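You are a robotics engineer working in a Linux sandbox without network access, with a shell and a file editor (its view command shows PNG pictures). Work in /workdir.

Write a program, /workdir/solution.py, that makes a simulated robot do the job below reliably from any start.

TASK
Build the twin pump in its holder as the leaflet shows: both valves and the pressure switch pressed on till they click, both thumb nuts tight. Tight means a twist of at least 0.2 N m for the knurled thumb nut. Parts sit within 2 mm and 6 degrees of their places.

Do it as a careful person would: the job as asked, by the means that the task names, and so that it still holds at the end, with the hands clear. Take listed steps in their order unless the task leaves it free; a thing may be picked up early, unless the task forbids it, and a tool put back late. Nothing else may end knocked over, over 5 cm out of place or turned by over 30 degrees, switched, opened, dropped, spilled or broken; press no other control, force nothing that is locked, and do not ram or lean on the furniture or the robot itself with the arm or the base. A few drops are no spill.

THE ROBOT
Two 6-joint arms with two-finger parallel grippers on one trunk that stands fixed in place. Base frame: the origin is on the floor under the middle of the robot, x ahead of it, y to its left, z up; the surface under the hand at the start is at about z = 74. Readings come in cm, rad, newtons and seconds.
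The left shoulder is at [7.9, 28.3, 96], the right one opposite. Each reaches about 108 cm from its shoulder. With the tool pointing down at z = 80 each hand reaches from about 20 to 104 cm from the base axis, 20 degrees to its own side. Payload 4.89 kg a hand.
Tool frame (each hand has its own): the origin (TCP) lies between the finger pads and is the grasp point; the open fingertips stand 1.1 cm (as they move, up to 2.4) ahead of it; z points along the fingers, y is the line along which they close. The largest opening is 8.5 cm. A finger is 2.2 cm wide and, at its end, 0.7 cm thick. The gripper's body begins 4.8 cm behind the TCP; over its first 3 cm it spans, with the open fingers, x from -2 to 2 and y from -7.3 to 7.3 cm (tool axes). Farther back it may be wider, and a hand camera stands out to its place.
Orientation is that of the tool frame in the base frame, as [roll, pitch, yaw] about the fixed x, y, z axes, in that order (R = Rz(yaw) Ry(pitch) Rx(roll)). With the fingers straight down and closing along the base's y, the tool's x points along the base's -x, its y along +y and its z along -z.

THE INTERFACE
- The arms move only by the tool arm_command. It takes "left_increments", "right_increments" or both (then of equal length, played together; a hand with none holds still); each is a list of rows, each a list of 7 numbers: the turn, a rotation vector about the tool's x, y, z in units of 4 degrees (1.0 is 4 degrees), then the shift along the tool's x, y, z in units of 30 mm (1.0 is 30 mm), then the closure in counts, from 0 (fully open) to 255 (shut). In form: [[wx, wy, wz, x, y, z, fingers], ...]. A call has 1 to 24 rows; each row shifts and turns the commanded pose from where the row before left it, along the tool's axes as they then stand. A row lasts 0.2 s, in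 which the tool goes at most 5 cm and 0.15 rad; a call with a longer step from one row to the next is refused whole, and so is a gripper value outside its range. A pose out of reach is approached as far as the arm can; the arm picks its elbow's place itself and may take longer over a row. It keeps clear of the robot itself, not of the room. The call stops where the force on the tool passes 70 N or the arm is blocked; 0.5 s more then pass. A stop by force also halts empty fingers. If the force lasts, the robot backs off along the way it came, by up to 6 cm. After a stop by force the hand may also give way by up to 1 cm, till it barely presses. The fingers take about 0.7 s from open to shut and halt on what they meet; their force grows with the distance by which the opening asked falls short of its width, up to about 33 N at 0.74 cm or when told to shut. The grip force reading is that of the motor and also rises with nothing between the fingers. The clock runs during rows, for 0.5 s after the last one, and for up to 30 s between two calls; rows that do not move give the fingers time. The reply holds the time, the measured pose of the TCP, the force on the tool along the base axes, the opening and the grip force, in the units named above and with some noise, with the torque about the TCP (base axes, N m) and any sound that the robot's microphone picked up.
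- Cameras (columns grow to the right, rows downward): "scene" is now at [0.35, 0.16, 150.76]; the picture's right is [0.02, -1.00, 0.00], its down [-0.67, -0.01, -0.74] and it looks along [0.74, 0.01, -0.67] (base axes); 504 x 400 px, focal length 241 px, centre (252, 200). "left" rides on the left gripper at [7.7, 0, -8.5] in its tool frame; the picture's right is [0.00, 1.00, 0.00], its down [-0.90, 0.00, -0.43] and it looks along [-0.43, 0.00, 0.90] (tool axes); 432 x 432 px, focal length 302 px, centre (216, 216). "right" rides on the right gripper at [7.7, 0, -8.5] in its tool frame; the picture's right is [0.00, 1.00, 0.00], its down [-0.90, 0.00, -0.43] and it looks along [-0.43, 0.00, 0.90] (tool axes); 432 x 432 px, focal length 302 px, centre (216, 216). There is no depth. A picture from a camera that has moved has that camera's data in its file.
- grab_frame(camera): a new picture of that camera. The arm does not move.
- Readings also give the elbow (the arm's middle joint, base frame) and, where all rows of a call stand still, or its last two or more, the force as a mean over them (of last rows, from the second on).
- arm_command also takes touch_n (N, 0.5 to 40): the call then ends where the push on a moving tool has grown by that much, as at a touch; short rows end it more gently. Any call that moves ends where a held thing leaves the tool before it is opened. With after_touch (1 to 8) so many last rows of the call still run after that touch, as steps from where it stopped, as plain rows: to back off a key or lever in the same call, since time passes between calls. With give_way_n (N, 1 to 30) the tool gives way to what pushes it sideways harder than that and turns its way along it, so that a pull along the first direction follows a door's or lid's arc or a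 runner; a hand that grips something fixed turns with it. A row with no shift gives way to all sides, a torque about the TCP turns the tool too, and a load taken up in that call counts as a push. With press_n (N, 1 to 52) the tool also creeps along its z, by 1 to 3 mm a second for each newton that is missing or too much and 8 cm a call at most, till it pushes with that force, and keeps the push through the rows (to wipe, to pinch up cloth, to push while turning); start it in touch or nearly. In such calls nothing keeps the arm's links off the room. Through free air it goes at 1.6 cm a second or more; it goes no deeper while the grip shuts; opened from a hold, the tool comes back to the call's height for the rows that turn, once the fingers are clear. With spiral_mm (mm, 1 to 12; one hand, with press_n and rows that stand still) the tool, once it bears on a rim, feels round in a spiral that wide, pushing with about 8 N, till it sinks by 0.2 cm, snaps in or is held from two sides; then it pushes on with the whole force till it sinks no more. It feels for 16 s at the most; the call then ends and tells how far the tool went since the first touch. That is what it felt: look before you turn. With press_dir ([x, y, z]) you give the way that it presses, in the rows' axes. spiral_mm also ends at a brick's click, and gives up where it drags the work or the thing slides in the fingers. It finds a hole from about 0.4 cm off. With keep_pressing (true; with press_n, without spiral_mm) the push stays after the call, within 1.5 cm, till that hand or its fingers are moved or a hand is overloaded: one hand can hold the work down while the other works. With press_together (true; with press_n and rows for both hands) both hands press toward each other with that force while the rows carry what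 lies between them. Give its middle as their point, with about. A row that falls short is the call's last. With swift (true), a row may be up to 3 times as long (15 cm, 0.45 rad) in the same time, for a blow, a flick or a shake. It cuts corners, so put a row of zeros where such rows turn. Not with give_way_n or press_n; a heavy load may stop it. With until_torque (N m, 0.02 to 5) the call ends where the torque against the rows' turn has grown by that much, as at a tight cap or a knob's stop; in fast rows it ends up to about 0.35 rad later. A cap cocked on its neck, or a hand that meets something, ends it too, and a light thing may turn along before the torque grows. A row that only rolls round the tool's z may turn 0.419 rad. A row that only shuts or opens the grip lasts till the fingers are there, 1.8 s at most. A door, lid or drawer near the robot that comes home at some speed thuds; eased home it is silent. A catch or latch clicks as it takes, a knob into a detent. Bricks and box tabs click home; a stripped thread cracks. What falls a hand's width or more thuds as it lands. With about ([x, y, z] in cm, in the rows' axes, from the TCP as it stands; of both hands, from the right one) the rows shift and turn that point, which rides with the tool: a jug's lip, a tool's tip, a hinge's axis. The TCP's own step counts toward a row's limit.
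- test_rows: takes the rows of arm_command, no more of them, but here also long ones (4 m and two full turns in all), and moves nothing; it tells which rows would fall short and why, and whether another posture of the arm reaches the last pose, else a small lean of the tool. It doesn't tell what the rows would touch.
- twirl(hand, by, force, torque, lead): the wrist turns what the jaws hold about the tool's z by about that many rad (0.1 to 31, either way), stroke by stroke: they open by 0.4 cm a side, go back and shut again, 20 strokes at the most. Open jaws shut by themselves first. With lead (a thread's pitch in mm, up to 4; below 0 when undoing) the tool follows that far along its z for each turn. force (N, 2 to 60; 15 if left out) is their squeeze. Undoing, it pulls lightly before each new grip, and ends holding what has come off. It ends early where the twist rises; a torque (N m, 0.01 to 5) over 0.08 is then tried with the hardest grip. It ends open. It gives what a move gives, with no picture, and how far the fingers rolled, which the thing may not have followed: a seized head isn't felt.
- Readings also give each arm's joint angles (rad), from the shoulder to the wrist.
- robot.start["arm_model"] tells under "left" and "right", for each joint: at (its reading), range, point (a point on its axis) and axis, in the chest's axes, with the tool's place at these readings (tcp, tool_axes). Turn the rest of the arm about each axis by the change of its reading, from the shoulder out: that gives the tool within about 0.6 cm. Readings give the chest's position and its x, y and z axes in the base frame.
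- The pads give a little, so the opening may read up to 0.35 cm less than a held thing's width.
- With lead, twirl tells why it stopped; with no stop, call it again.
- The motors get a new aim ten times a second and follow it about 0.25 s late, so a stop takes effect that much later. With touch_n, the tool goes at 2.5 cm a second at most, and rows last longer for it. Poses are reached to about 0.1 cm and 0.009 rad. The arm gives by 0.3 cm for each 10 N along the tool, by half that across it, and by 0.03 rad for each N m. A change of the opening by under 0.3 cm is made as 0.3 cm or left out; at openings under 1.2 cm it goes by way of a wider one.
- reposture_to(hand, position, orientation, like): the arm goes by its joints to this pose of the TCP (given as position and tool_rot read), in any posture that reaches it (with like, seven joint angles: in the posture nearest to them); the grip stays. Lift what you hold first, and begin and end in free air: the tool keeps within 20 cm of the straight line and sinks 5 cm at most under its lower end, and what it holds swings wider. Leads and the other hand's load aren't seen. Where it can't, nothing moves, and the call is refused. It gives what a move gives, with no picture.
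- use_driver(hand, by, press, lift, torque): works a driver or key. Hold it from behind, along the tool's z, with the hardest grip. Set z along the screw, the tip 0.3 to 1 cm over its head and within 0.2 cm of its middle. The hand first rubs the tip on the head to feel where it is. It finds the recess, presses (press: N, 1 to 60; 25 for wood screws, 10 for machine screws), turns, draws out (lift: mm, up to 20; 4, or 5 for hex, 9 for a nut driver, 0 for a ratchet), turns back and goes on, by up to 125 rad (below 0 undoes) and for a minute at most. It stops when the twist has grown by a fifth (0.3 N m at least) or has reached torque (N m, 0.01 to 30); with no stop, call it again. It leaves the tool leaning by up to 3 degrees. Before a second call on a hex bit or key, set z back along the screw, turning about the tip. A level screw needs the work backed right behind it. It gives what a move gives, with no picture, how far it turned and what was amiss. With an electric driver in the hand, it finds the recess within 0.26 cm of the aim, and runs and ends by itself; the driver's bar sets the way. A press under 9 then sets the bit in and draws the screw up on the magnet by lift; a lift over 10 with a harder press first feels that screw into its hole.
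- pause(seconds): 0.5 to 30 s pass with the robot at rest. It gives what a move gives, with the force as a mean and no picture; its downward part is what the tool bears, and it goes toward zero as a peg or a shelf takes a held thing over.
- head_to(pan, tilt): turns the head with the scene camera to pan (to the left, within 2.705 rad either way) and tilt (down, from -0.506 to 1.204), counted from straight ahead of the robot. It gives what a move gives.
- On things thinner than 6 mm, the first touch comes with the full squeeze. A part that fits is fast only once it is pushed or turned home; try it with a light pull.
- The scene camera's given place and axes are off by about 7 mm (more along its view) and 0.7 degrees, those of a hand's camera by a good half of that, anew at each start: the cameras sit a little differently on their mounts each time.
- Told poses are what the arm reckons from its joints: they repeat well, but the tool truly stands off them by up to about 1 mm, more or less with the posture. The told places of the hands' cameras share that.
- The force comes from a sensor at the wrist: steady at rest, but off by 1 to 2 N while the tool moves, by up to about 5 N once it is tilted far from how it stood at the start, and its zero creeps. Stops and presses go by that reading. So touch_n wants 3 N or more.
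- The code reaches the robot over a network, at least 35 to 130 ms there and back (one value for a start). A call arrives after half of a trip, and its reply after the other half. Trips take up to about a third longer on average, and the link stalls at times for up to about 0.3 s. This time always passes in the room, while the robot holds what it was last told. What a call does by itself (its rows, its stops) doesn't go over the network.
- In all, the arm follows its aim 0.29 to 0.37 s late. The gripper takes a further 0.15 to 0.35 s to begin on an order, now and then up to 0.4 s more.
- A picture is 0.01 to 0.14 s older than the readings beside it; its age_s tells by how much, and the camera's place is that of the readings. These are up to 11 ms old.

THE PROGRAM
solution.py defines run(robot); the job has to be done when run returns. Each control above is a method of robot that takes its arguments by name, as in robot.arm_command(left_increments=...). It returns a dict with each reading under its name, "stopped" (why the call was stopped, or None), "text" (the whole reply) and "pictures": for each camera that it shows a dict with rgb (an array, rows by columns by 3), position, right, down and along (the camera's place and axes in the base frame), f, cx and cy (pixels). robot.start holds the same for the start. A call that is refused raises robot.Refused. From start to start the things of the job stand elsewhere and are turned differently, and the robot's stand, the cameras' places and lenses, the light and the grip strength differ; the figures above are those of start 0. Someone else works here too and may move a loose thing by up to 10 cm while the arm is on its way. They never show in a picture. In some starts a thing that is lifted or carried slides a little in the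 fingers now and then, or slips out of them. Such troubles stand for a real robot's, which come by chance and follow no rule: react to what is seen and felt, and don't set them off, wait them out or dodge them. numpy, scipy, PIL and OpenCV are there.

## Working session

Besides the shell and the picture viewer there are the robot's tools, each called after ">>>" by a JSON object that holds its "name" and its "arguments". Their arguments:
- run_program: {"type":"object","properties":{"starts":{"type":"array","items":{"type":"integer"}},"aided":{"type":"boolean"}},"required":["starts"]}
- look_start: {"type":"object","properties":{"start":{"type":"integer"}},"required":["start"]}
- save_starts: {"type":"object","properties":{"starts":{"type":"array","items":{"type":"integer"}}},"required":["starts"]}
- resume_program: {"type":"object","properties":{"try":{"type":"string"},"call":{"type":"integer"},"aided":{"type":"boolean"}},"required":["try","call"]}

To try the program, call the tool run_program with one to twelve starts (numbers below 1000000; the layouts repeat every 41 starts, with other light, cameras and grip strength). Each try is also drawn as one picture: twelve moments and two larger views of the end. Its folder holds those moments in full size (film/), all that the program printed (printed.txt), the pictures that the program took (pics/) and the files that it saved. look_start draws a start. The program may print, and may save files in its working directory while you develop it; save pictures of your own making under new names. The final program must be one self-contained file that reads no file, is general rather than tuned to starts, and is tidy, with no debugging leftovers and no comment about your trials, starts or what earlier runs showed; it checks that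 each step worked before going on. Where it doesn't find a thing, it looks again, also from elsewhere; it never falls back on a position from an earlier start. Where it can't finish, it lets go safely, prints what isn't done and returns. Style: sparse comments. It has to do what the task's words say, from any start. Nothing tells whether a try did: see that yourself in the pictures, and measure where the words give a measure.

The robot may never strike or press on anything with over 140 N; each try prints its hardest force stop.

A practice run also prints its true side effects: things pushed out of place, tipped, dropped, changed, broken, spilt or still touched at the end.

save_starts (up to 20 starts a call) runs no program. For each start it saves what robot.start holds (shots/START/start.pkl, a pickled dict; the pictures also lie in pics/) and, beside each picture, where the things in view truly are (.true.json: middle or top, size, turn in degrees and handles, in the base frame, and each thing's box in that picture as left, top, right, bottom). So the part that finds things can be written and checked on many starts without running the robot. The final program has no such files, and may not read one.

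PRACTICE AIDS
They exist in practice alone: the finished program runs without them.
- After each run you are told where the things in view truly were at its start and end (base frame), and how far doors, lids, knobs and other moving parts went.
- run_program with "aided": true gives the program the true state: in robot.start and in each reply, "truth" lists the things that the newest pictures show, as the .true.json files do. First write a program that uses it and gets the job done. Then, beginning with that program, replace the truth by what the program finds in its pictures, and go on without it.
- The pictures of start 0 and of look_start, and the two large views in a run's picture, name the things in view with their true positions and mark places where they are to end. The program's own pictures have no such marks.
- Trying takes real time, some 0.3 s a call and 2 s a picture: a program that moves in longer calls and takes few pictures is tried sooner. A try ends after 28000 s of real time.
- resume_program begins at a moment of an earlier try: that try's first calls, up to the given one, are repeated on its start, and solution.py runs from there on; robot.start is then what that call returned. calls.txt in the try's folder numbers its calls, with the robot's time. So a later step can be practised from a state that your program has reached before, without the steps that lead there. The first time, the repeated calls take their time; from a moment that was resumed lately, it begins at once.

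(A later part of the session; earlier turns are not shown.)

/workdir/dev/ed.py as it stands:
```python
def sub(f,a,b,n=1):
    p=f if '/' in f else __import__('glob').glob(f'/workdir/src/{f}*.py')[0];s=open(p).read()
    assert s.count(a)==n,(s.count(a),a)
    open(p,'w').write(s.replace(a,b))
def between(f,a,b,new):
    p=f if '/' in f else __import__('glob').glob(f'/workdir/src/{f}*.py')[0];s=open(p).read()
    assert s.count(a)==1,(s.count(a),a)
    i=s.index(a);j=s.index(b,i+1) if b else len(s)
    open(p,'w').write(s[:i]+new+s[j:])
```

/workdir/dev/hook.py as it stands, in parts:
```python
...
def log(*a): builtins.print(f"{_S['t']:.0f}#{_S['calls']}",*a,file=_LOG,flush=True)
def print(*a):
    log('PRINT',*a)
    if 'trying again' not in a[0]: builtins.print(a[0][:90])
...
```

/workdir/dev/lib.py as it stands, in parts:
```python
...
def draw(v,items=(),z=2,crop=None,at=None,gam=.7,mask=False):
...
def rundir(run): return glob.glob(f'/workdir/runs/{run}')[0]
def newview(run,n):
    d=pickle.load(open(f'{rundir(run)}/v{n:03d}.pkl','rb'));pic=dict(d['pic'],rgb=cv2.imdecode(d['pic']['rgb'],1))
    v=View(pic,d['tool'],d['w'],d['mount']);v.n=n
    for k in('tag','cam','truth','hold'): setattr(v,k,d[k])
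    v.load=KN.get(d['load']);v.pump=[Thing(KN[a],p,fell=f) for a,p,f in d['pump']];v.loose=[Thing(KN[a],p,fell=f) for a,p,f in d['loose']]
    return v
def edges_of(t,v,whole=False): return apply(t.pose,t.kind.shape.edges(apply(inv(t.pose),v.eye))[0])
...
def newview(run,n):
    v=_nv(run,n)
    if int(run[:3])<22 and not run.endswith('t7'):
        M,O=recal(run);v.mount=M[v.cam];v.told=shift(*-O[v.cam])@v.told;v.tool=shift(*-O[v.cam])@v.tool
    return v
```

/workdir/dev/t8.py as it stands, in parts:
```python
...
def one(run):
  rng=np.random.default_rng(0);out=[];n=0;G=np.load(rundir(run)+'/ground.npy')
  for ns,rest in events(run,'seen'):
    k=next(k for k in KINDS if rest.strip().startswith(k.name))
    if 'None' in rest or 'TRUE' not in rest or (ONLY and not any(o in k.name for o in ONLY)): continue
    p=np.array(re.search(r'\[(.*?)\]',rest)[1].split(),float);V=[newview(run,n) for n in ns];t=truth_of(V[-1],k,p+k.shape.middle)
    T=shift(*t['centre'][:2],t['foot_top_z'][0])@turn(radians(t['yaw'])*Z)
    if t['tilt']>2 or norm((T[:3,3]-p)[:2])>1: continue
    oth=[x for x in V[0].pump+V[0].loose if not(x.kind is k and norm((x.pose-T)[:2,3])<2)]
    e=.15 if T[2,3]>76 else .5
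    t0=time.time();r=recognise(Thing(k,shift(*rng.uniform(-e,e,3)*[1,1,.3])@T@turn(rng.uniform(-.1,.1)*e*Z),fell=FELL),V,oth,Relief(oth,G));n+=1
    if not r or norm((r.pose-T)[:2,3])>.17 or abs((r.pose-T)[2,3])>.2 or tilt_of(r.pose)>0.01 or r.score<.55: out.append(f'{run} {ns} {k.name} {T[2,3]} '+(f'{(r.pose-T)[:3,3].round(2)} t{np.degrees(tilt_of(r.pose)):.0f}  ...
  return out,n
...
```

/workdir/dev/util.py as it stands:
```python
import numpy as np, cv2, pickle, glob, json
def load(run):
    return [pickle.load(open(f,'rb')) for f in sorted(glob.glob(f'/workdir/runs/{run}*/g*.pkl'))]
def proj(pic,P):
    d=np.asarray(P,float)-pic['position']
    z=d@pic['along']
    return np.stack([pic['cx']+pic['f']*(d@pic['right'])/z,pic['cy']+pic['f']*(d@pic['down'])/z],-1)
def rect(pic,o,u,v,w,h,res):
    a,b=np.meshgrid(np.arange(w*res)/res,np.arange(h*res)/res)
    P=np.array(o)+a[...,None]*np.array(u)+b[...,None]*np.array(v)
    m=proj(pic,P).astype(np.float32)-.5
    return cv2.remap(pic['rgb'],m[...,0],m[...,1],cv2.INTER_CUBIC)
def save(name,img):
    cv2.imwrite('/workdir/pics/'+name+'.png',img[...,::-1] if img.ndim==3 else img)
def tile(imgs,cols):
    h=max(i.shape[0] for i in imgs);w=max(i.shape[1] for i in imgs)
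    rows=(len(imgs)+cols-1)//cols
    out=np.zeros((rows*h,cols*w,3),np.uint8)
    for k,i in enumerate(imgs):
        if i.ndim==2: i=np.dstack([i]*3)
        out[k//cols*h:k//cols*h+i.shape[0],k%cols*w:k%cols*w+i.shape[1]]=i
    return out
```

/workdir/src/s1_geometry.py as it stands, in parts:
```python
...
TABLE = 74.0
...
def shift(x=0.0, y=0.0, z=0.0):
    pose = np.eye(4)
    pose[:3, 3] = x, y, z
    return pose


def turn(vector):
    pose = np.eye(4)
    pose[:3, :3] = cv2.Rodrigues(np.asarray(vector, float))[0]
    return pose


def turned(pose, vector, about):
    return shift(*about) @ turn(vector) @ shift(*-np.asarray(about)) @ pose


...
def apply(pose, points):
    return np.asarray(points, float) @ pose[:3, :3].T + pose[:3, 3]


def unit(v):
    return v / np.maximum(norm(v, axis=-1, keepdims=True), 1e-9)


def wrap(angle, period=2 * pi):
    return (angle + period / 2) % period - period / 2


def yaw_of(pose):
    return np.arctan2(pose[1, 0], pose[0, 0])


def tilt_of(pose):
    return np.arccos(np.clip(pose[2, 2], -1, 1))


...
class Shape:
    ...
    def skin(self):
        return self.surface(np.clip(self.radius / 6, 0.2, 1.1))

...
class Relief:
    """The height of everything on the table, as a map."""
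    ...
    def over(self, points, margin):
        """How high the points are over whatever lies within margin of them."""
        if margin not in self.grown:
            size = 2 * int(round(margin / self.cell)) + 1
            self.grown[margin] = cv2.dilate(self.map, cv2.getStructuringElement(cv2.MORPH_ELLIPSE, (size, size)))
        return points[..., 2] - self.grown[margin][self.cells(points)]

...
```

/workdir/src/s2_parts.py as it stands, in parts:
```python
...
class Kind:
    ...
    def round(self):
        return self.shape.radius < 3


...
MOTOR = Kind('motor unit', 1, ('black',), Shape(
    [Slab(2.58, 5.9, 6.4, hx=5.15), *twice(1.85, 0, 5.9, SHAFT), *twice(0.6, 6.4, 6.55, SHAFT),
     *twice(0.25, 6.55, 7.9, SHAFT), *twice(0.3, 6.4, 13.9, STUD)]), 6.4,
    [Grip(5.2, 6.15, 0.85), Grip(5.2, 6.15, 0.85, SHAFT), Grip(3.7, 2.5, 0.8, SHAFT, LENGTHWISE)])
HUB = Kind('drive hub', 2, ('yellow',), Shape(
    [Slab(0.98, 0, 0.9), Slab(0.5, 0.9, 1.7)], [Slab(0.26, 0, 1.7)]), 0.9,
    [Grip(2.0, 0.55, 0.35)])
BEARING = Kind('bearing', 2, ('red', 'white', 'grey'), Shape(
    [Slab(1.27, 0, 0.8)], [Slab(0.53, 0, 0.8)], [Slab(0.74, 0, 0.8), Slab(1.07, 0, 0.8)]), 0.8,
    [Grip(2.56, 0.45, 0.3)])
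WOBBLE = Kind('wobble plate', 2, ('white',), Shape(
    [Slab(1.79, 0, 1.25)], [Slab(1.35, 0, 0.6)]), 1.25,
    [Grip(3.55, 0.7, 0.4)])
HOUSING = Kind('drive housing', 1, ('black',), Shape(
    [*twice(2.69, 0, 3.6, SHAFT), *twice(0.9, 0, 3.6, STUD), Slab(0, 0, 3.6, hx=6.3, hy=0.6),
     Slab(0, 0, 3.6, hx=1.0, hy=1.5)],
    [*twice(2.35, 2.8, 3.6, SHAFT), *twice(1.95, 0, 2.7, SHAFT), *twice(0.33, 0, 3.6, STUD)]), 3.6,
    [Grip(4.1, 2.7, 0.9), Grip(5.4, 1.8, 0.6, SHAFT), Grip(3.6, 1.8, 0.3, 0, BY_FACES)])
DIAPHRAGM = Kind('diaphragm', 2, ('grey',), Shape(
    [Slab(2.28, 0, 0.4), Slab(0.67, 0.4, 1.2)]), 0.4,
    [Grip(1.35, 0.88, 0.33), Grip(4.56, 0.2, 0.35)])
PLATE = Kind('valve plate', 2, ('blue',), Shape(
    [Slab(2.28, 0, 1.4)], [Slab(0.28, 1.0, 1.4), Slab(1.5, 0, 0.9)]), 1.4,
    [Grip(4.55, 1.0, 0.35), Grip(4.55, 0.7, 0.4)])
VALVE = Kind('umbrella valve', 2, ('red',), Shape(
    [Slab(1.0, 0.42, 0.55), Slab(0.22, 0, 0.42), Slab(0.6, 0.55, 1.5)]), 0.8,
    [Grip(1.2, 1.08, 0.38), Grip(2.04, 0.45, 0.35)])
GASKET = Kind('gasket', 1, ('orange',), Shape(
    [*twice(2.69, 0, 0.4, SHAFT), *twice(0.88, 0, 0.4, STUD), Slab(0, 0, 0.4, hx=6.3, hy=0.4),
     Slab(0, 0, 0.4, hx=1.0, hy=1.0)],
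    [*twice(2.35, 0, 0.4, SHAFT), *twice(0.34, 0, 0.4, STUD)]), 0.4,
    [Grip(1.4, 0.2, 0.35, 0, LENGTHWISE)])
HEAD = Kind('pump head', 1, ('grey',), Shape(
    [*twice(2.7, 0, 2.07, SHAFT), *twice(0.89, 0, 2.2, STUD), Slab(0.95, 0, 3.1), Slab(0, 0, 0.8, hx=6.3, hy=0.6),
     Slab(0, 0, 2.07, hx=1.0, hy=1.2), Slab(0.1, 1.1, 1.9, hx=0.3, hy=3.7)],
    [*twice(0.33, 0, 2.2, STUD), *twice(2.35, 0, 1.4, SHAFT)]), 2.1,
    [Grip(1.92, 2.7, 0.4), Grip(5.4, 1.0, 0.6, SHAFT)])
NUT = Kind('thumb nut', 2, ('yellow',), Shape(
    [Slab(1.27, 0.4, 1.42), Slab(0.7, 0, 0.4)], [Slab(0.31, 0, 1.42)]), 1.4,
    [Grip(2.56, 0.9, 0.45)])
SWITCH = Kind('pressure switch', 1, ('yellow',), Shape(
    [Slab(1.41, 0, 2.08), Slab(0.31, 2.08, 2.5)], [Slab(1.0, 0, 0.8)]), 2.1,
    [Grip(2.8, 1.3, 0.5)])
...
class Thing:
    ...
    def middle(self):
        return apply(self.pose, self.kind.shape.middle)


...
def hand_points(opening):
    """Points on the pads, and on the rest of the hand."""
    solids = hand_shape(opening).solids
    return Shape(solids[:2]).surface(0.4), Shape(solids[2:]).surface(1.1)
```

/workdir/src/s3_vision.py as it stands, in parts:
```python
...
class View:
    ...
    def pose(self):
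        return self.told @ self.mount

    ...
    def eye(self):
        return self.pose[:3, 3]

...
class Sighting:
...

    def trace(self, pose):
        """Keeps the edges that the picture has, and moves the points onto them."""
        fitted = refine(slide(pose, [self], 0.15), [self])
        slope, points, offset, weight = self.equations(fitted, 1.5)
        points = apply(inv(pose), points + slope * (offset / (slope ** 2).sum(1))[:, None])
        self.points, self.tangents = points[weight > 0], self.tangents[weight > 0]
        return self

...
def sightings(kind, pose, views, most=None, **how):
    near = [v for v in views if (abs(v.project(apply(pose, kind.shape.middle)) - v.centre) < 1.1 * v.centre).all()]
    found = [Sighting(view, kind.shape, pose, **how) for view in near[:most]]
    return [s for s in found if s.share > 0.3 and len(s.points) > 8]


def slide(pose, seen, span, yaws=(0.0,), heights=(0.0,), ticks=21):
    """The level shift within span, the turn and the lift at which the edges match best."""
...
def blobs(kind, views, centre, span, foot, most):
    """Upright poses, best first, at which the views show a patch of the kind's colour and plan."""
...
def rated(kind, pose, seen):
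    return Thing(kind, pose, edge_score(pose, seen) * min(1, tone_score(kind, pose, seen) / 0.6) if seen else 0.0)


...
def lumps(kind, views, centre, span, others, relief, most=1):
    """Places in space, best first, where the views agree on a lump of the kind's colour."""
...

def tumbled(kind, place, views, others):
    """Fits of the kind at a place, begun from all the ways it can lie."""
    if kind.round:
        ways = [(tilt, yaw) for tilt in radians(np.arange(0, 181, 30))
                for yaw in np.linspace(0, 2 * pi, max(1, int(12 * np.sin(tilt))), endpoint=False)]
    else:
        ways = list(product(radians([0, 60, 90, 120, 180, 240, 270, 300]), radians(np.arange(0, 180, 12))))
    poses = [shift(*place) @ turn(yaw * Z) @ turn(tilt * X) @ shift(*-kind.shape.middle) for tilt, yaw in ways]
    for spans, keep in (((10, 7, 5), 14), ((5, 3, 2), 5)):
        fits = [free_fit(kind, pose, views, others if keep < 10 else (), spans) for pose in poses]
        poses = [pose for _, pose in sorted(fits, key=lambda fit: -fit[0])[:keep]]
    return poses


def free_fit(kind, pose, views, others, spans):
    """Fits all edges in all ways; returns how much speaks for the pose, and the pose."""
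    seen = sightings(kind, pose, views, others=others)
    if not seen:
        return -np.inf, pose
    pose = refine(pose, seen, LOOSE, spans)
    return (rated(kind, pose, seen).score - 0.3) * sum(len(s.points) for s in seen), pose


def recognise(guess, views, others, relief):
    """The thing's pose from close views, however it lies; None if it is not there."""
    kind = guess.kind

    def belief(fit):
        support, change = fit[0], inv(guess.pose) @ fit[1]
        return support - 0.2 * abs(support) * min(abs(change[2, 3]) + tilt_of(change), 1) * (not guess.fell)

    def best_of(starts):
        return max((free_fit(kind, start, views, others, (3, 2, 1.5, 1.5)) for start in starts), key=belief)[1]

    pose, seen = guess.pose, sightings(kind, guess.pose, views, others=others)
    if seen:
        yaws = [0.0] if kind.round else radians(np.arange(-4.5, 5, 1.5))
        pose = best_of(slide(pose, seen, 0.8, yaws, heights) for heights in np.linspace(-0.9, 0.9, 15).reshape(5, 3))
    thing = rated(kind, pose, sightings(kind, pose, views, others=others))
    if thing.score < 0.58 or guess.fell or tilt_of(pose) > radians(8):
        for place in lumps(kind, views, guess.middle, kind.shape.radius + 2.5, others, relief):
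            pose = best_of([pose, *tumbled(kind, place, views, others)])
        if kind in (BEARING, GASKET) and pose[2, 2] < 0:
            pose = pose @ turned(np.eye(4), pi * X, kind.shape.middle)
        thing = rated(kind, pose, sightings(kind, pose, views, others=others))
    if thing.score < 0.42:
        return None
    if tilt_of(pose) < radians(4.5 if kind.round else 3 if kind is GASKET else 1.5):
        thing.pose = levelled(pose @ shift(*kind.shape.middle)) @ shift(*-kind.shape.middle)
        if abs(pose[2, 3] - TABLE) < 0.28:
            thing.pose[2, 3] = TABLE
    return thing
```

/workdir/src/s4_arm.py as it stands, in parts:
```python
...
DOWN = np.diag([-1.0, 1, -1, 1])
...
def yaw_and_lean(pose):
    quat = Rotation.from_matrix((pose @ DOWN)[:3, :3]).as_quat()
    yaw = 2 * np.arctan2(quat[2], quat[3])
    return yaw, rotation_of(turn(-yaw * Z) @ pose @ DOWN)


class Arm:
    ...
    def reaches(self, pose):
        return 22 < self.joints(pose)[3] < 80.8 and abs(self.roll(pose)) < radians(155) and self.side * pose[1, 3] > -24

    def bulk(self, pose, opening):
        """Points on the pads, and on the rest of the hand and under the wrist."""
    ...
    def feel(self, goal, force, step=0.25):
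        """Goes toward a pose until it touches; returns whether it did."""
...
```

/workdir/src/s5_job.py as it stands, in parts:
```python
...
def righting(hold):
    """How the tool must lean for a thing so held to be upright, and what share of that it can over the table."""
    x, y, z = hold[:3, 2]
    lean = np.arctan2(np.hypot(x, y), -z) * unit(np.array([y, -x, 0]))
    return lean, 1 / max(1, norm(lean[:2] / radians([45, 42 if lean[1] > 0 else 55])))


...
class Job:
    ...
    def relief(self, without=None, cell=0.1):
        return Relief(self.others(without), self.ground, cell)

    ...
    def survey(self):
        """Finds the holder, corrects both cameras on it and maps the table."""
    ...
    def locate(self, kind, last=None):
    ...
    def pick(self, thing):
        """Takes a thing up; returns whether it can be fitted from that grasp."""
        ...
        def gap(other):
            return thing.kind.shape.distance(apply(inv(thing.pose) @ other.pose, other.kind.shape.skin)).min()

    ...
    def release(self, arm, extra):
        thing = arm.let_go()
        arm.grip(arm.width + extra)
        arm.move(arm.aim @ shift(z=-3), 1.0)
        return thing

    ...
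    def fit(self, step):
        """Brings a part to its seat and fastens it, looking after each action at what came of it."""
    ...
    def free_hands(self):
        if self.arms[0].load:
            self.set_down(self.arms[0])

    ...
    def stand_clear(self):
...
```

```bash
cd /workdir/dev && cat > t16.py <<'EOF'
# hard recognise cases (fell)
from lib import *
from multiprocessing import Pool
cv2.setNumThreads(1)
C=[('022_start7',[86,87,88],NUT,(63.9,13.7)),('022_start7',[125,126,127],NUT,(63.9,13.7)),('022_start5',[83,84,85],NUT,(68.1,10)),
('022_start5',[165,166,167],HEAD,(84.1,-17)),('022_start5',[169,170],HEAD,(84.1,-17)),('022_start7',[209,210,211],HEAD,(82.7,-12.7)),('022_start7',[213,214],HEAD,(82.7,-12.7)),
('022_start5',[108,109,110],HOUSING,(59.4,-32.6)),('022_start7',[152,153,154],HOUSING,(53.2,-13.9)),('022_start7',[74,75,76],VALVE,(66.1,-2)),('022_start5',[45,46,47],HUB,(62.4,7.7)),('023_start23',[210,211,212],NUT,(67.2,7.4))]
def one(c):
    run,ns,k,p=c;V=[newview(run,n) for n in ns];G=np.load(rundir(run)+'/ground.npy')
    oth=[x for x in V[0].pump+V[0].loose if not(x.kind is k and (k.count==1 or norm(x.pose[:2,3]-p)<4))]
    t0=time.time();r=recognise(Thing(k,shift(p[0]+.8,p[1]-.7,74),fell=True),V,oth,Relief(oth,G))
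    print(run,ns,k.name,r and (r.middle.round(2),round(np.degrees(tilt_of(r.pose))),round(r.score,2)),round(time.time()-t0,1),flush=True)
    z=3 if k.round else 1
    return [draw(v,[edges_of(r,v)] if r else [],z=z,crop=270,at=np.array([*p,75])) for v in V[:2]]
sel=[C[int(a)] for a in sys.argv[1:]] or C
save('t',tile(sum(Pool(2).map(one,sel,1),[]),6))
EOF
python3 t16.py
```

```text
022_start7 [125, 126, 127] thumb nut None 0.4
022_start7 [86, 87, 88] thumb nut None 0.4
022_start5 [83, 84, 85] thumb nut None 0.3
022_start5 [169, 170] pump head None 7.4
022_start5 [165, 166, 167] pump head (array([93.88, -9.92, 81.22]), 40, np.float64(0.49)) 9.7
022_start7 [213, 214] pump head None 6.1
022_start7 [209, 210, 211] pump head None 10.6
022_start5 [108, 109, 110] drive housing None 4.2
022_start7 [74, 75, 76] umbrella valve None 0.3
022_start5 [45, 46, 47] drive hub (array([63.11,  7.83, 74.92]), 122, np.float64(0.68)) 1.5
023_start23 [210, 211, 212] thumb nut (array([67.21,  7.32, 74.32]), 0, np.float64(0.73)) 1.7
022_start7 [152, 153, 154] drive housing (array([ 42.5 , -24.72,  83.06]), 131, np.float64(0.93)) 6.2
```

View /workdir/pics/t.png

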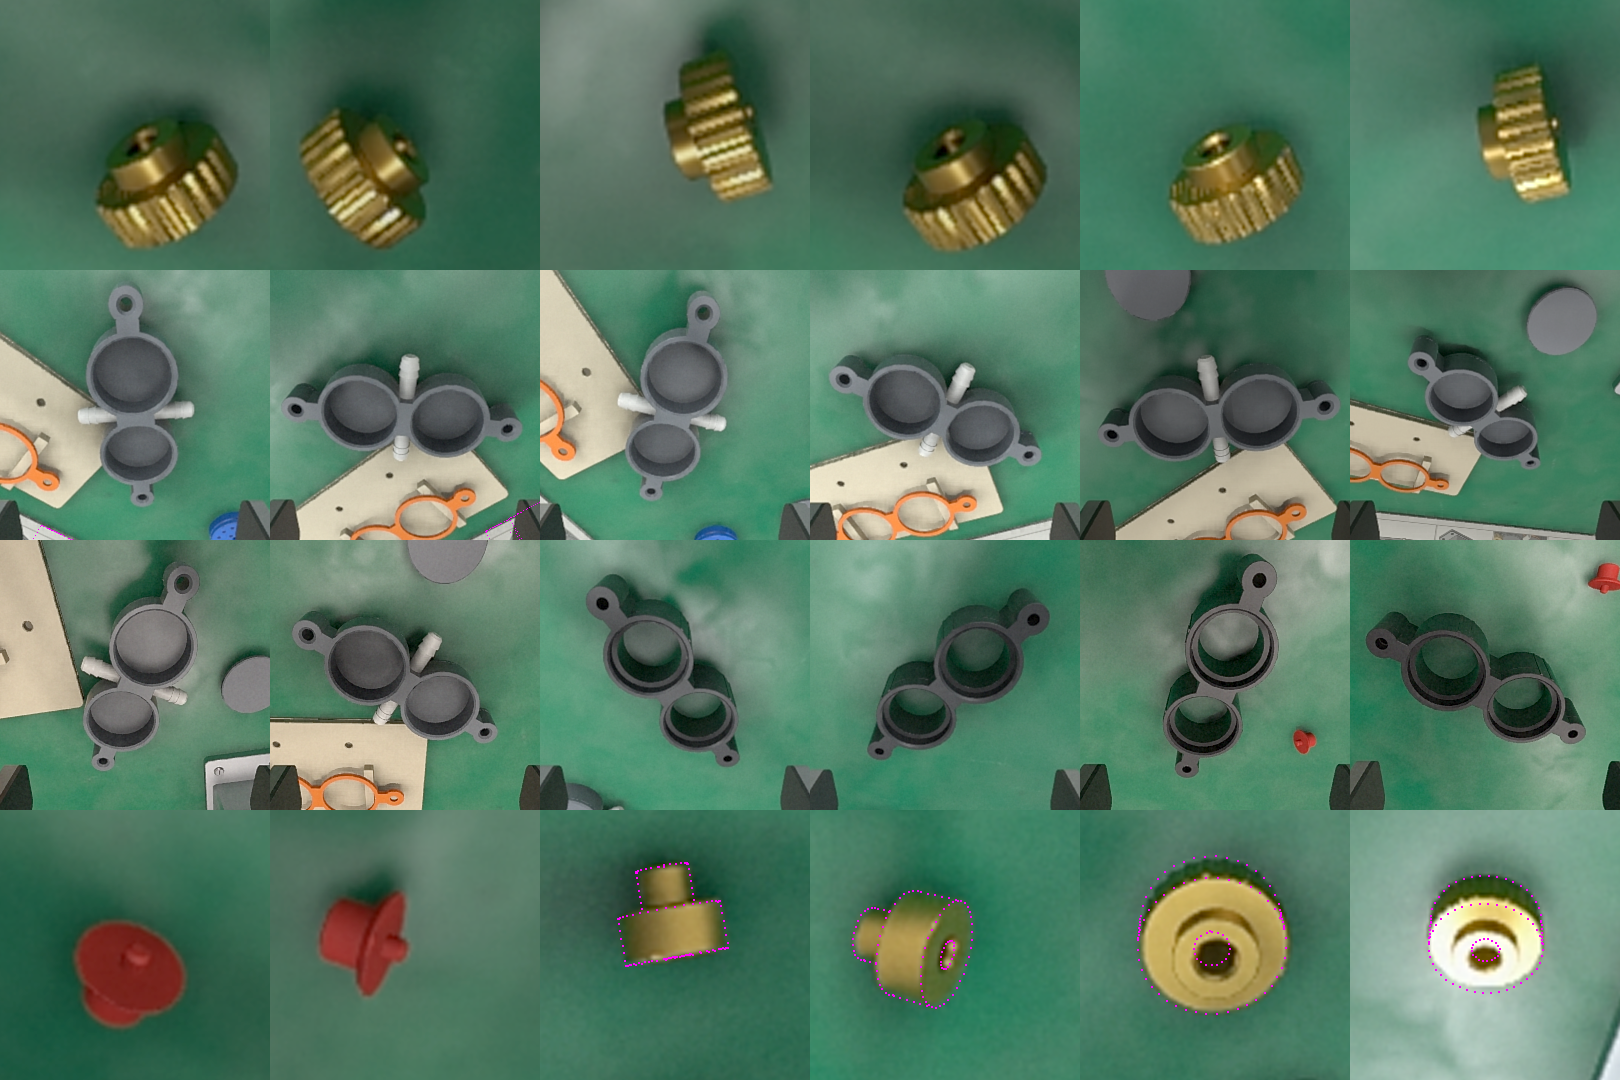

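```bash
cd /workdir/dev && sed -i 's/^def one(c):/def one(i):/; s/run,ns,k,p=c;/run,ns,k,p=C[i];/; s/^sel=.*/sel=[int(a) for a in sys.argv[1:]] or range(len(C))/' t16.py && cat > /tmp/e2.py <<'EOF'
from ed import *
sub('s5',"unit(np.array([y, -x, 0]))","unit(np.array([y, 1e-6 - x, 0]))")
between('s3',"def recognise(","    if tilt_of(pose) < radians(4.5",'''def recognise(guess, views, others, relief):
    """The thing's pose from close views, however it lies; None if it is not there."""
    kind = guess.kind

    def rests(pose):
        points = apply(pose, kind.shape.skin)
        return (points[:, 2].min() > TABLE - 0.3 and relief.gap(points, 0.5) < 1
                and norm(apply(pose, kind.shape.middle)[:2] - guess.middle[:2]) < 1.5 * span)

    def belief(fit):
        support, change = fit[0], inv(guess.pose) @ fit[1]
        return rests(fit[1]), support - 0.2 * abs(support) * min(abs(change[2, 3]) + tilt_of(change), 1) * (not guess.fell)

    def best_of(starts):
        return max((free_fit(kind, start, views, others, (3, 2, 1.5, 1.5)) for start in starts), key=belief)[1]

    pose, seen, span = guess.pose, sightings(kind, guess.pose, views, others=others), kind.shape.radius + 2.5
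    if seen:
        yaws = [0.0] if kind.round else radians(np.arange(-4.5, 5, 1.5))
        pose = best_of(slide(pose, seen, 0.8, yaws, heights) for heights in np.linspace(-0.9, 0.9, 15).reshape(5, 3))
    thing = rated(kind, pose, sightings(kind, pose, views, others=others))
    if thing.score < 0.58 or guess.fell or tilt_of(pose) > radians(8):
        for place in lumps(kind, views, guess.middle, span, others, relief):
            pose = best_of([pose, *tumbled(kind, place, views, others)])
        if kind in (BEARING, GASKET) and pose[2, 2] < 0:
            pose = pose @ turned(np.eye(4), pi * X, kind.shape.middle)
        thing = rated(kind, pose, sightings(kind, pose, views, others=others))
    if thing.score < 0.42 or not rests(pose):
        return None
''')
EOF
PYTHONPATH=. python3 /tmp/e2.py && python3 t16.py
```

```text
022_start7 [86, 87, 88] thumb nut None 1.7
022_start7 [125, 126, 127] thumb nut (array([64.13, 14.4 , 75.33]), 91, np.float64(0.48)) 1.7
022_start5 [83, 84, 85] thumb nut (array([68.17, 10.73, 75.33]), 91, np.float64(0.48)) 1.6
022_start5 [169, 170] pump head None 9.2
022_start5 [165, 166, 167] pump head None 13.9
022_start7 [213, 214] pump head None 9.2
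022_start7 [209, 210, 211] pump head None 13.7
022_start5 [108, 109, 110] drive housing None 14.8
022_start7 [74, 75, 76] umbrella valve (array([65.5 , -2.27, 74.93]), 111, np.float64(0.54)) 1.4
022_start7 [152, 153, 154] drive housing None 15.3
022_start5 [45, 46, 47] drive hub (array([63.11,  7.83, 74.91]), 121, np.float64(0.61)) 1.5
023_start23 [210, 211, 212] thumb nut (array([67.22,  7.39, 74.68]), 178, np.float64(0.66)) 1.8
```

View /workdir/pics/t.png

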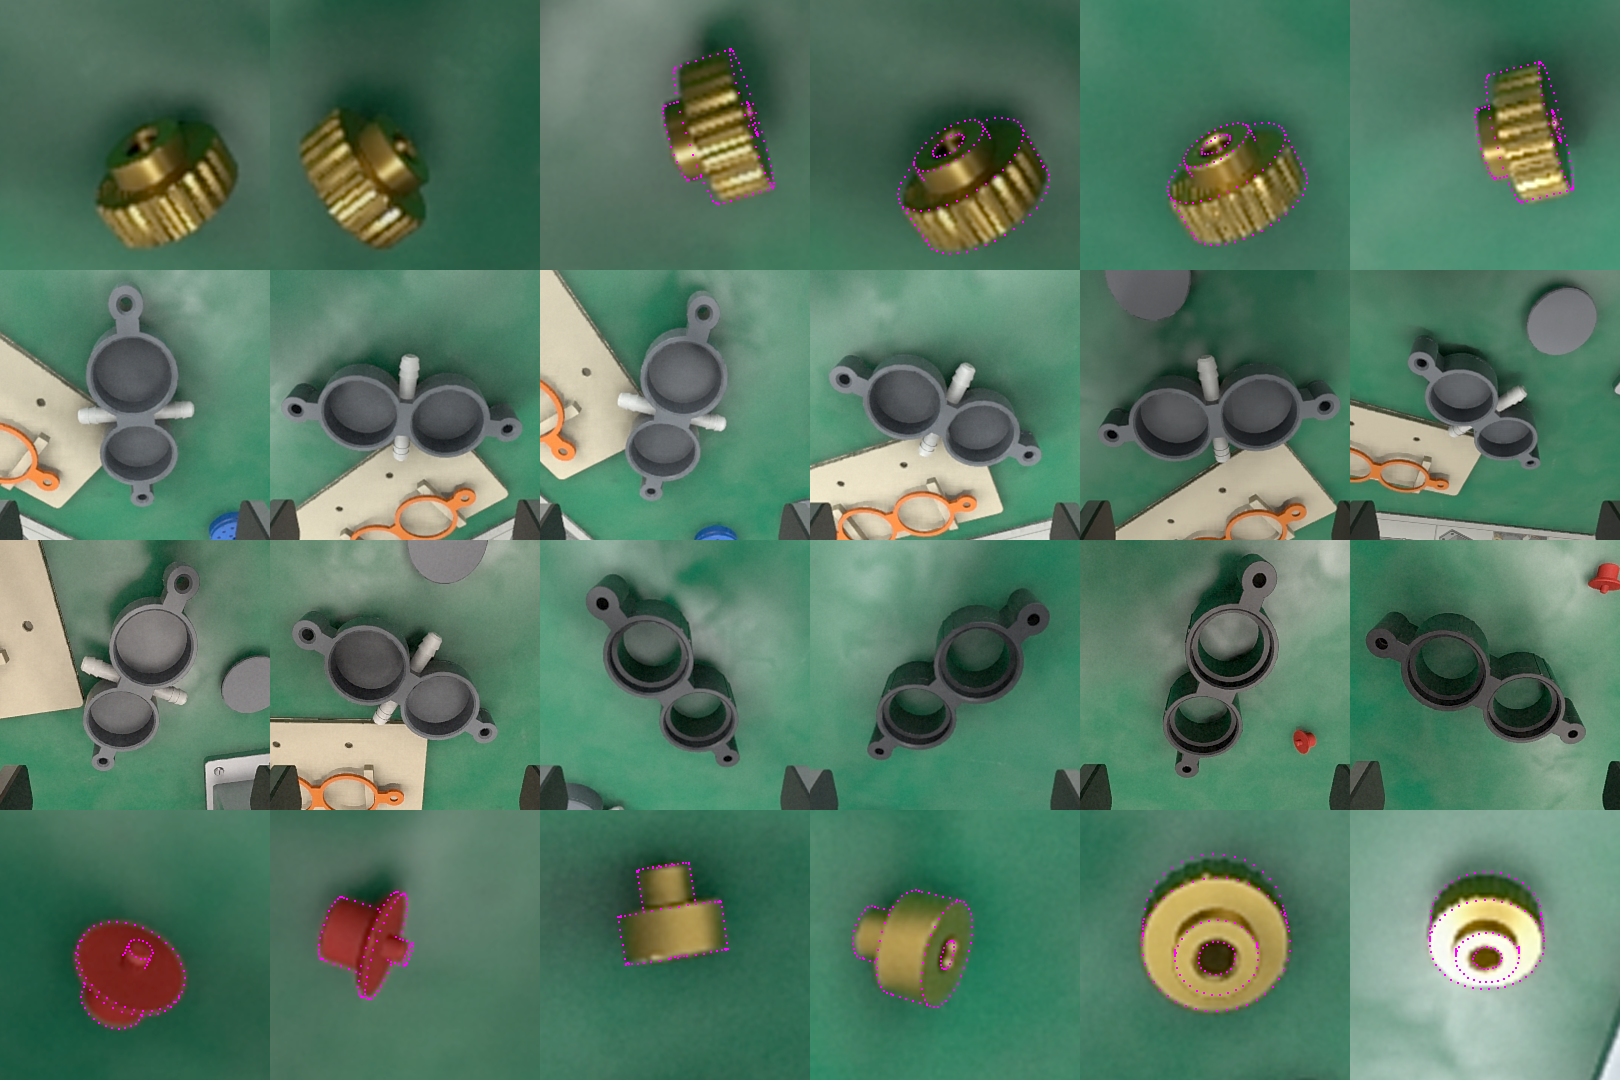

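```bash
cd /workdir/dev && cat > /tmp/e3.py <<'EOF'
from ed import *
between('s3',"def tumbled(","def free_fit(",'''def round_ways(kind, place):
    """The ways in which a round part can lie at a place."""
    for tilt in radians(np.arange(0, 181, 30)):
        for yaw in np.linspace(0, 2 * pi, max(1, int(12 * np.sin(tilt))), endpoint=False):
            yield shift(*place) @ turn(yaw * Z) @ turn(tilt * X) @ shift(*-kind.shape.middle)


def long_ways(kind, place, views, relief):
    """The ways in which a long part can lie with some piece of it at a place."""
    shape = kind.shape
    ways = [*product((0, 180), (0, 20, -20)), *product((35, 65, 90, 125, 235, 270, 295, 325), (0,))]
    for plan, (roll, tilt) in product(blobs(kind, views, place, (14, 14), place[2] - kind.face, 1), radians(ways)):
        pose = plan @ shift(z=kind.face) @ turn(tilt * Y) @ turn(roll * X) @ shift(*-shape.skin.mean(0))
        points = apply(pose, shape.skin)
        for drop in {0, round(points[:, 2].min() - TABLE, 1), round(relief.gap(points, 0.1), 1)}:
            seen = sightings(kind, shift(z=-drop) @ pose, views)
            if seen and points[:, 2].min() - drop > TABLE - 0.1:
                yield slide(shift(z=-drop) @ pose, [s.thinned(3) for s in seen], 2, radians([-6, -3, 0, 3, 6]), ticks=31)


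def tumbled(kind, place, views, others, relief):
    """The best fits of the kind at a place, begun from all the ways it can lie."""
    poses = round_ways(kind, place) if kind.round else long_ways(kind, place, views, relief)
    for spans, keep in (((10, 7, 5) if kind.round else (6, 4, 3), 14), ((5, 3, 2), 5)):
        fits = [free_fit(kind, pose, views, others if keep < 10 else (), spans) for pose in poses]
        poses = [pose for _, pose in sorted(fits, key=lambda fit: -fit[0])[:keep]]
    return poses


''')
sub('s3',"*tumbled(kind, place, views, others)]","*tumbled(kind, place, views, others, relief)]")
sub('s3','''    def trace(self, pose):''','''    def thinned(self, factor):
        self.points, self.tangents = self.points[::factor], self.tangents[::factor]
        return self

    def trace(self, pose):''')
sub('s3',"if thing.score < 0.42 or not rests(pose):","if thing.score < (0.33 if kind is NUT and pose[2, 2] < 0.7 else 0.42) or not rests(pose):")
EOF
PYTHONPATH=. python3 /tmp/e3.py && python3 t16.py
```

```text
022_start7 [86, 87, 88] thumb nut (array([64.11, 14.46, 75.26]), 93, np.float64(0.42)) 1.9
022_start7 [125, 126, 127] thumb nut (array([64.13, 14.4 , 75.33]), 91, np.float64(0.48)) 2.1
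022_start5 [83, 84, 85] thumb nut (array([68.17, 10.73, 75.33]), 91, np.float64(0.48)) 1.9
022_start5 [165, 166, 167] pump head None 5.7
022_start5 [169, 170] pump head (array([ 84.23, -17.09,  75.46]), 179, np.float64(0.67)) 6.6
022_start7 [213, 214] pump head None 4.7
022_start7 [209, 210, 211] pump head (array([ 82.73, -12.74,  75.45]), 179, np.float64(0.63)) 8.7
022_start5 [108, 109, 110] drive housing (array([ 59.37, -32.65,  75.8 ]), 0, np.float64(0.65)) 10.2
022_start7 [152, 153, 154] drive housing (array([ 53.21, -13.88,  75.8 ]), 0, np.float64(0.71)) 10.4
022_start7 [74, 75, 76] umbrella valve (array([65.5 , -2.27, 74.93]), 111, np.float64(0.54)) 1.7
022_start5 [45, 46, 47] drive hub (array([63.11,  7.83, 74.91]), 121, np.float64(0.61)) 1.7
023_start23 [210, 211, 212] thumb nut (array([67.22,  7.39, 74.68]), 178, np.float64(0.66)) 2.0/workdir/src/s3_vision.py:400: RuntimeWarning: invalid value encountered in scalar multiply
  return rests(fit[1]), support - 0.2 * abs(support) * min(abs(change[2, 3]) + tilt_of(change), 1) * (not guess.fell)
```

```bash
cd /workdir/dev && cat > /tmp/e4.py <<'EOF'
from ed import *
sub('s3',"        return -np.inf, pose\n","        return -1e6, pose\n")
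EOF
PYTHONPATH=. python3 /tmp/e4.py; cat > /tmp/d.py <<'EOF'
from lib import *
for run,ns,k,p in [('022_start5',[165,166,167],HEAD,(84.1,-17)),('022_start7',[213,214],HEAD,(82.7,-12.7))]:
    V=[newview(run,n) for n in ns];G=np.load(rundir(run)+'/ground.npy')
    oth=[x for x in V[0].pump+V[0].loose if not(x.kind is k)];R=Relief(oth,G)
    L=lumps(k,V,np.array([p[0]+.8,p[1]-.7,75]),10.2,oth,R,4);print(L)
    for l in L: print([(b[:3,3],np.degrees(yaw_of(b))) for b in blobs(k,V,l,(14,14),l[2]-k.face,2)])
EOF
PYTHONPATH=. python3 /tmp/d.py
```

```text
Traceback (most recent call last):
  File "/tmp/d.py", line 1, in <module>
    from lib import *
  File "/workdir/dev/lib.py", line 2, in <module>
    for _f in sorted(glob.glob('/workdir/src/s[0-9]*.py')): exec(compile(open(_f).read(),_f,'exec'))
                                                            ~~~~^^^^^^^^^^^^^^^^^^^^^^^^^^^^^^^^^^^^
  File "/workdir/src/s1_geometry.py", line 7, in <module>
    import cv2
ModuleNotFoundError: No module named 'cv2'
```

```bash
cd /workdir/dev && echo "PYTHONPATH=$PYTHONPATH"; cp /tmp/d.py d.py && python3 d.py
```

```text
[array([ 82.2, -18.6,  75.7]), array([94.2, -9.9, 80.8]), array([ 94.2, -21.6,  83.2])]
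[(array([68.2, -5.1, 73.6]), np.float64(90.0)), (array([ 84.2 , -17.85,  73.6 ]), np.float64(35.0))]
[(array([ 98.2, -22.9,  78.7]), np.float64(95.0)), (array([ 97.7 , -20.15,  78.7 ]), np.float64(110.0))]
[(array([ 95.95, -18.1 ,  81.1 ]), np.float64(59.99999999999999)), (array([91.2 , -7.85, 81.1 ]), np.float64(90.0))]
[array([ 84.1, -10.7,  75.7]), array([93.4, -3.8, 82.9])]
[(array([76.35,  3.05, 73.6 ]), np.float64(90.0)), (array([ 82.35, -13.2 ,  73.6 ]), np.float64(59.99999999999999))]
[(array([ 98.4, -17.3,  80.8]), np.float64(90.0)), (array([ 97.4, -12.8,  80.8]), np.float64(115.0))]
```

```bash
cd /workdir/dev && cat > e.py <<'EOF'
from ed import *
sub('s3',"""    for plan, (roll, tilt) in product(blobs(kind, views, place, (14, 14), place[2] - kind.face, 1), radians(ways)):
""","""    plans = sorted(blobs(kind, views, place, (14, 14), place[2] - kind.face, 8), key=lambda p: norm(p[:2, 3] - place[:2]) > 6)
    for plan, (roll, tilt) in product(plans[:1], radians(ways)):
""")
EOF
python3 e.py; python3 t16.py 3 4 5 6; cat > x_flip.py <<'EOF'

def upset(job,kind,goes,sideways):
    global grasp_options
    plain=grasp_options
    def wrong(thing,arms):
        for g in plain(thing,arms):
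            l,share=righting(inv(g.pose)@thing.pose)
            g.cost+=-(12-10*share)*norm(l)+60-(20*abs(l[0])-3*abs(l[1]) if sideways else 12*abs(l[1])-3*abs(l[0]));yield g
    thing=None
    for go in range(goes+3):
        try:
            job.free_hands();thing=job.locate(kind,thing if thing in job.loose else None)
            if goes==0 or tilt_of(thing.pose)>2.4: return thing
            grasp_options=wrong
            try: job.pick(thing)
            finally: grasp_options=plain
            a=job.arms[0];l,_=righting(a.hold);R=job.relief(cell=.5);here=(a.pose@a.hold)[:3,3];best=None
            spots=np.array([(x,y*a.side,TABLE) for x in range(52,84,3) for y in range(-6,45,3)],float)
            spots=spots[R.over(spots,round(kind.shape.radius+2.5))>-.1]
            for deg in (52,45,38,30):
              for sp in sorted(spots,key=lambda s:norm(s-here)):
                for yaw in sorted(radians(np.arange(0,360,30)),key=lambda y:abs(wrap(y-yaw_and_lean(a.pose)[0]))):
                    T=turn(yaw*Z)@turn(-unit(l*[-1,1,1])*radians(deg))@DOWN
                    T2=turn(yaw*Z)@turn(unit(l*[-1,1,1])*radians(deg))@DOWN
                    T=max((T,T2),key=lambda T:tilt_of(T@a.hold))
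                    P=apply(T@a.hold,kind.shape.skin);pads,body=hand_points(round(a.width+1.5,1))
                    T=shift(*(sp-P.mean(0))[:2],TABLE+.1-min(P[:,2].min(),apply(T,pads)[:,2].min(),apply(T,body)[:,2].min()-.4))@T
                    if a.reaches(T) and R.gap(a.bulk(T,a.width+1.5)[1],1.5)>.3: best=T;break
                if best is not None: break
              if best is not None: break
            if best is None: log('no upset pose');continue
            job.go(a,shift(z=1.7)@best);a.feel(best,5);a.release(a,2.5).fell=True
            goes-=1
        except Setback as e: print(f'{kind.name}: {e}; trying again')
    return thing
def recover(job,kind,thing):
    for go in range(8):
        try:
            job.free_hands()
            if go: thing=job.locate(kind,thing if thing in job.loose else None)
            if tilt_of(thing.pose)<.05 and thing.pose[2,3]<TABLE+.1:
                log('RECOVERED',kind.name,go);return
            job.pick(thing)
        except Setback as e: print(f'{kind.name}: {e}; trying again')
    log('NOT RECOVERED',kind.name)
def experiment(robot):
    job=Job(robot);job.survey();k=int(robot.start['left_position'][0]*100+.5)
    ALL=[(HUB,2,0),(NUT,2,0),(DIAPHRAGM,2,0),(HOUSING,1,1),(BEARING,1,0),(VALVE,2,0),(PLATE,2,0),(MOTOR,1,1),(WOBBLE,2,0),(SWITCH,2,0),(VALVE,1,0),(HEAD,1,0)]
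    log('GROUP',k%3)
    for kind,goes,side in ALL[k%3*4:][:4]:
        log('== upset',kind.name)
        try:
            t=upset(job,kind,goes,side);log('== recover',kind.name);recover(job,kind,t)
        except Unfinished as e: print(str(e))
    job.stand_clear()
EOF
cd ..; dev/mk dev/x_flip.py; python3 -c "
import pickle,glob
for s in range(30):
    try: d=pickle.load(open(f'shots/{s}/start.pkl','rb'));print(s,int(d['left_position'][0]*100+.5)%3,end='; ')
    except Exception as e: pass"
```

```text
022_start5 [169, 170] pump head (array([ 84.23, -17.09,  75.46]), 179, np.float64(0.67)) 8.0
022_start5 [165, 166, 167] pump head (array([ 84.07, -16.99,  75.53]), 179, np.float64(0.61)) 10.8
022_start7 [213, 214] pump head (array([ 82.71, -12.75,  75.47]), 179, np.float64(0.62)) 6.3
022_start7 [209, 210, 211] pump head (array([ 82.73, -12.74,  75.45]), 179, np.float64(0.63)) 9.6
0 1; 1 2; 2 1; 3 2; 4 1; 5 0; 6 1; 7 1; 8 1; 9 1; 10 1; 11 2; 12 0; 13 0; 14 0; 15 2; 16 0; 17 0; 18 2; 19 1; 20 0; 21 2; 22 2; 23 0; 24 2; 25 1; 26 1; 27 1; 28 0; 29 1; 
```

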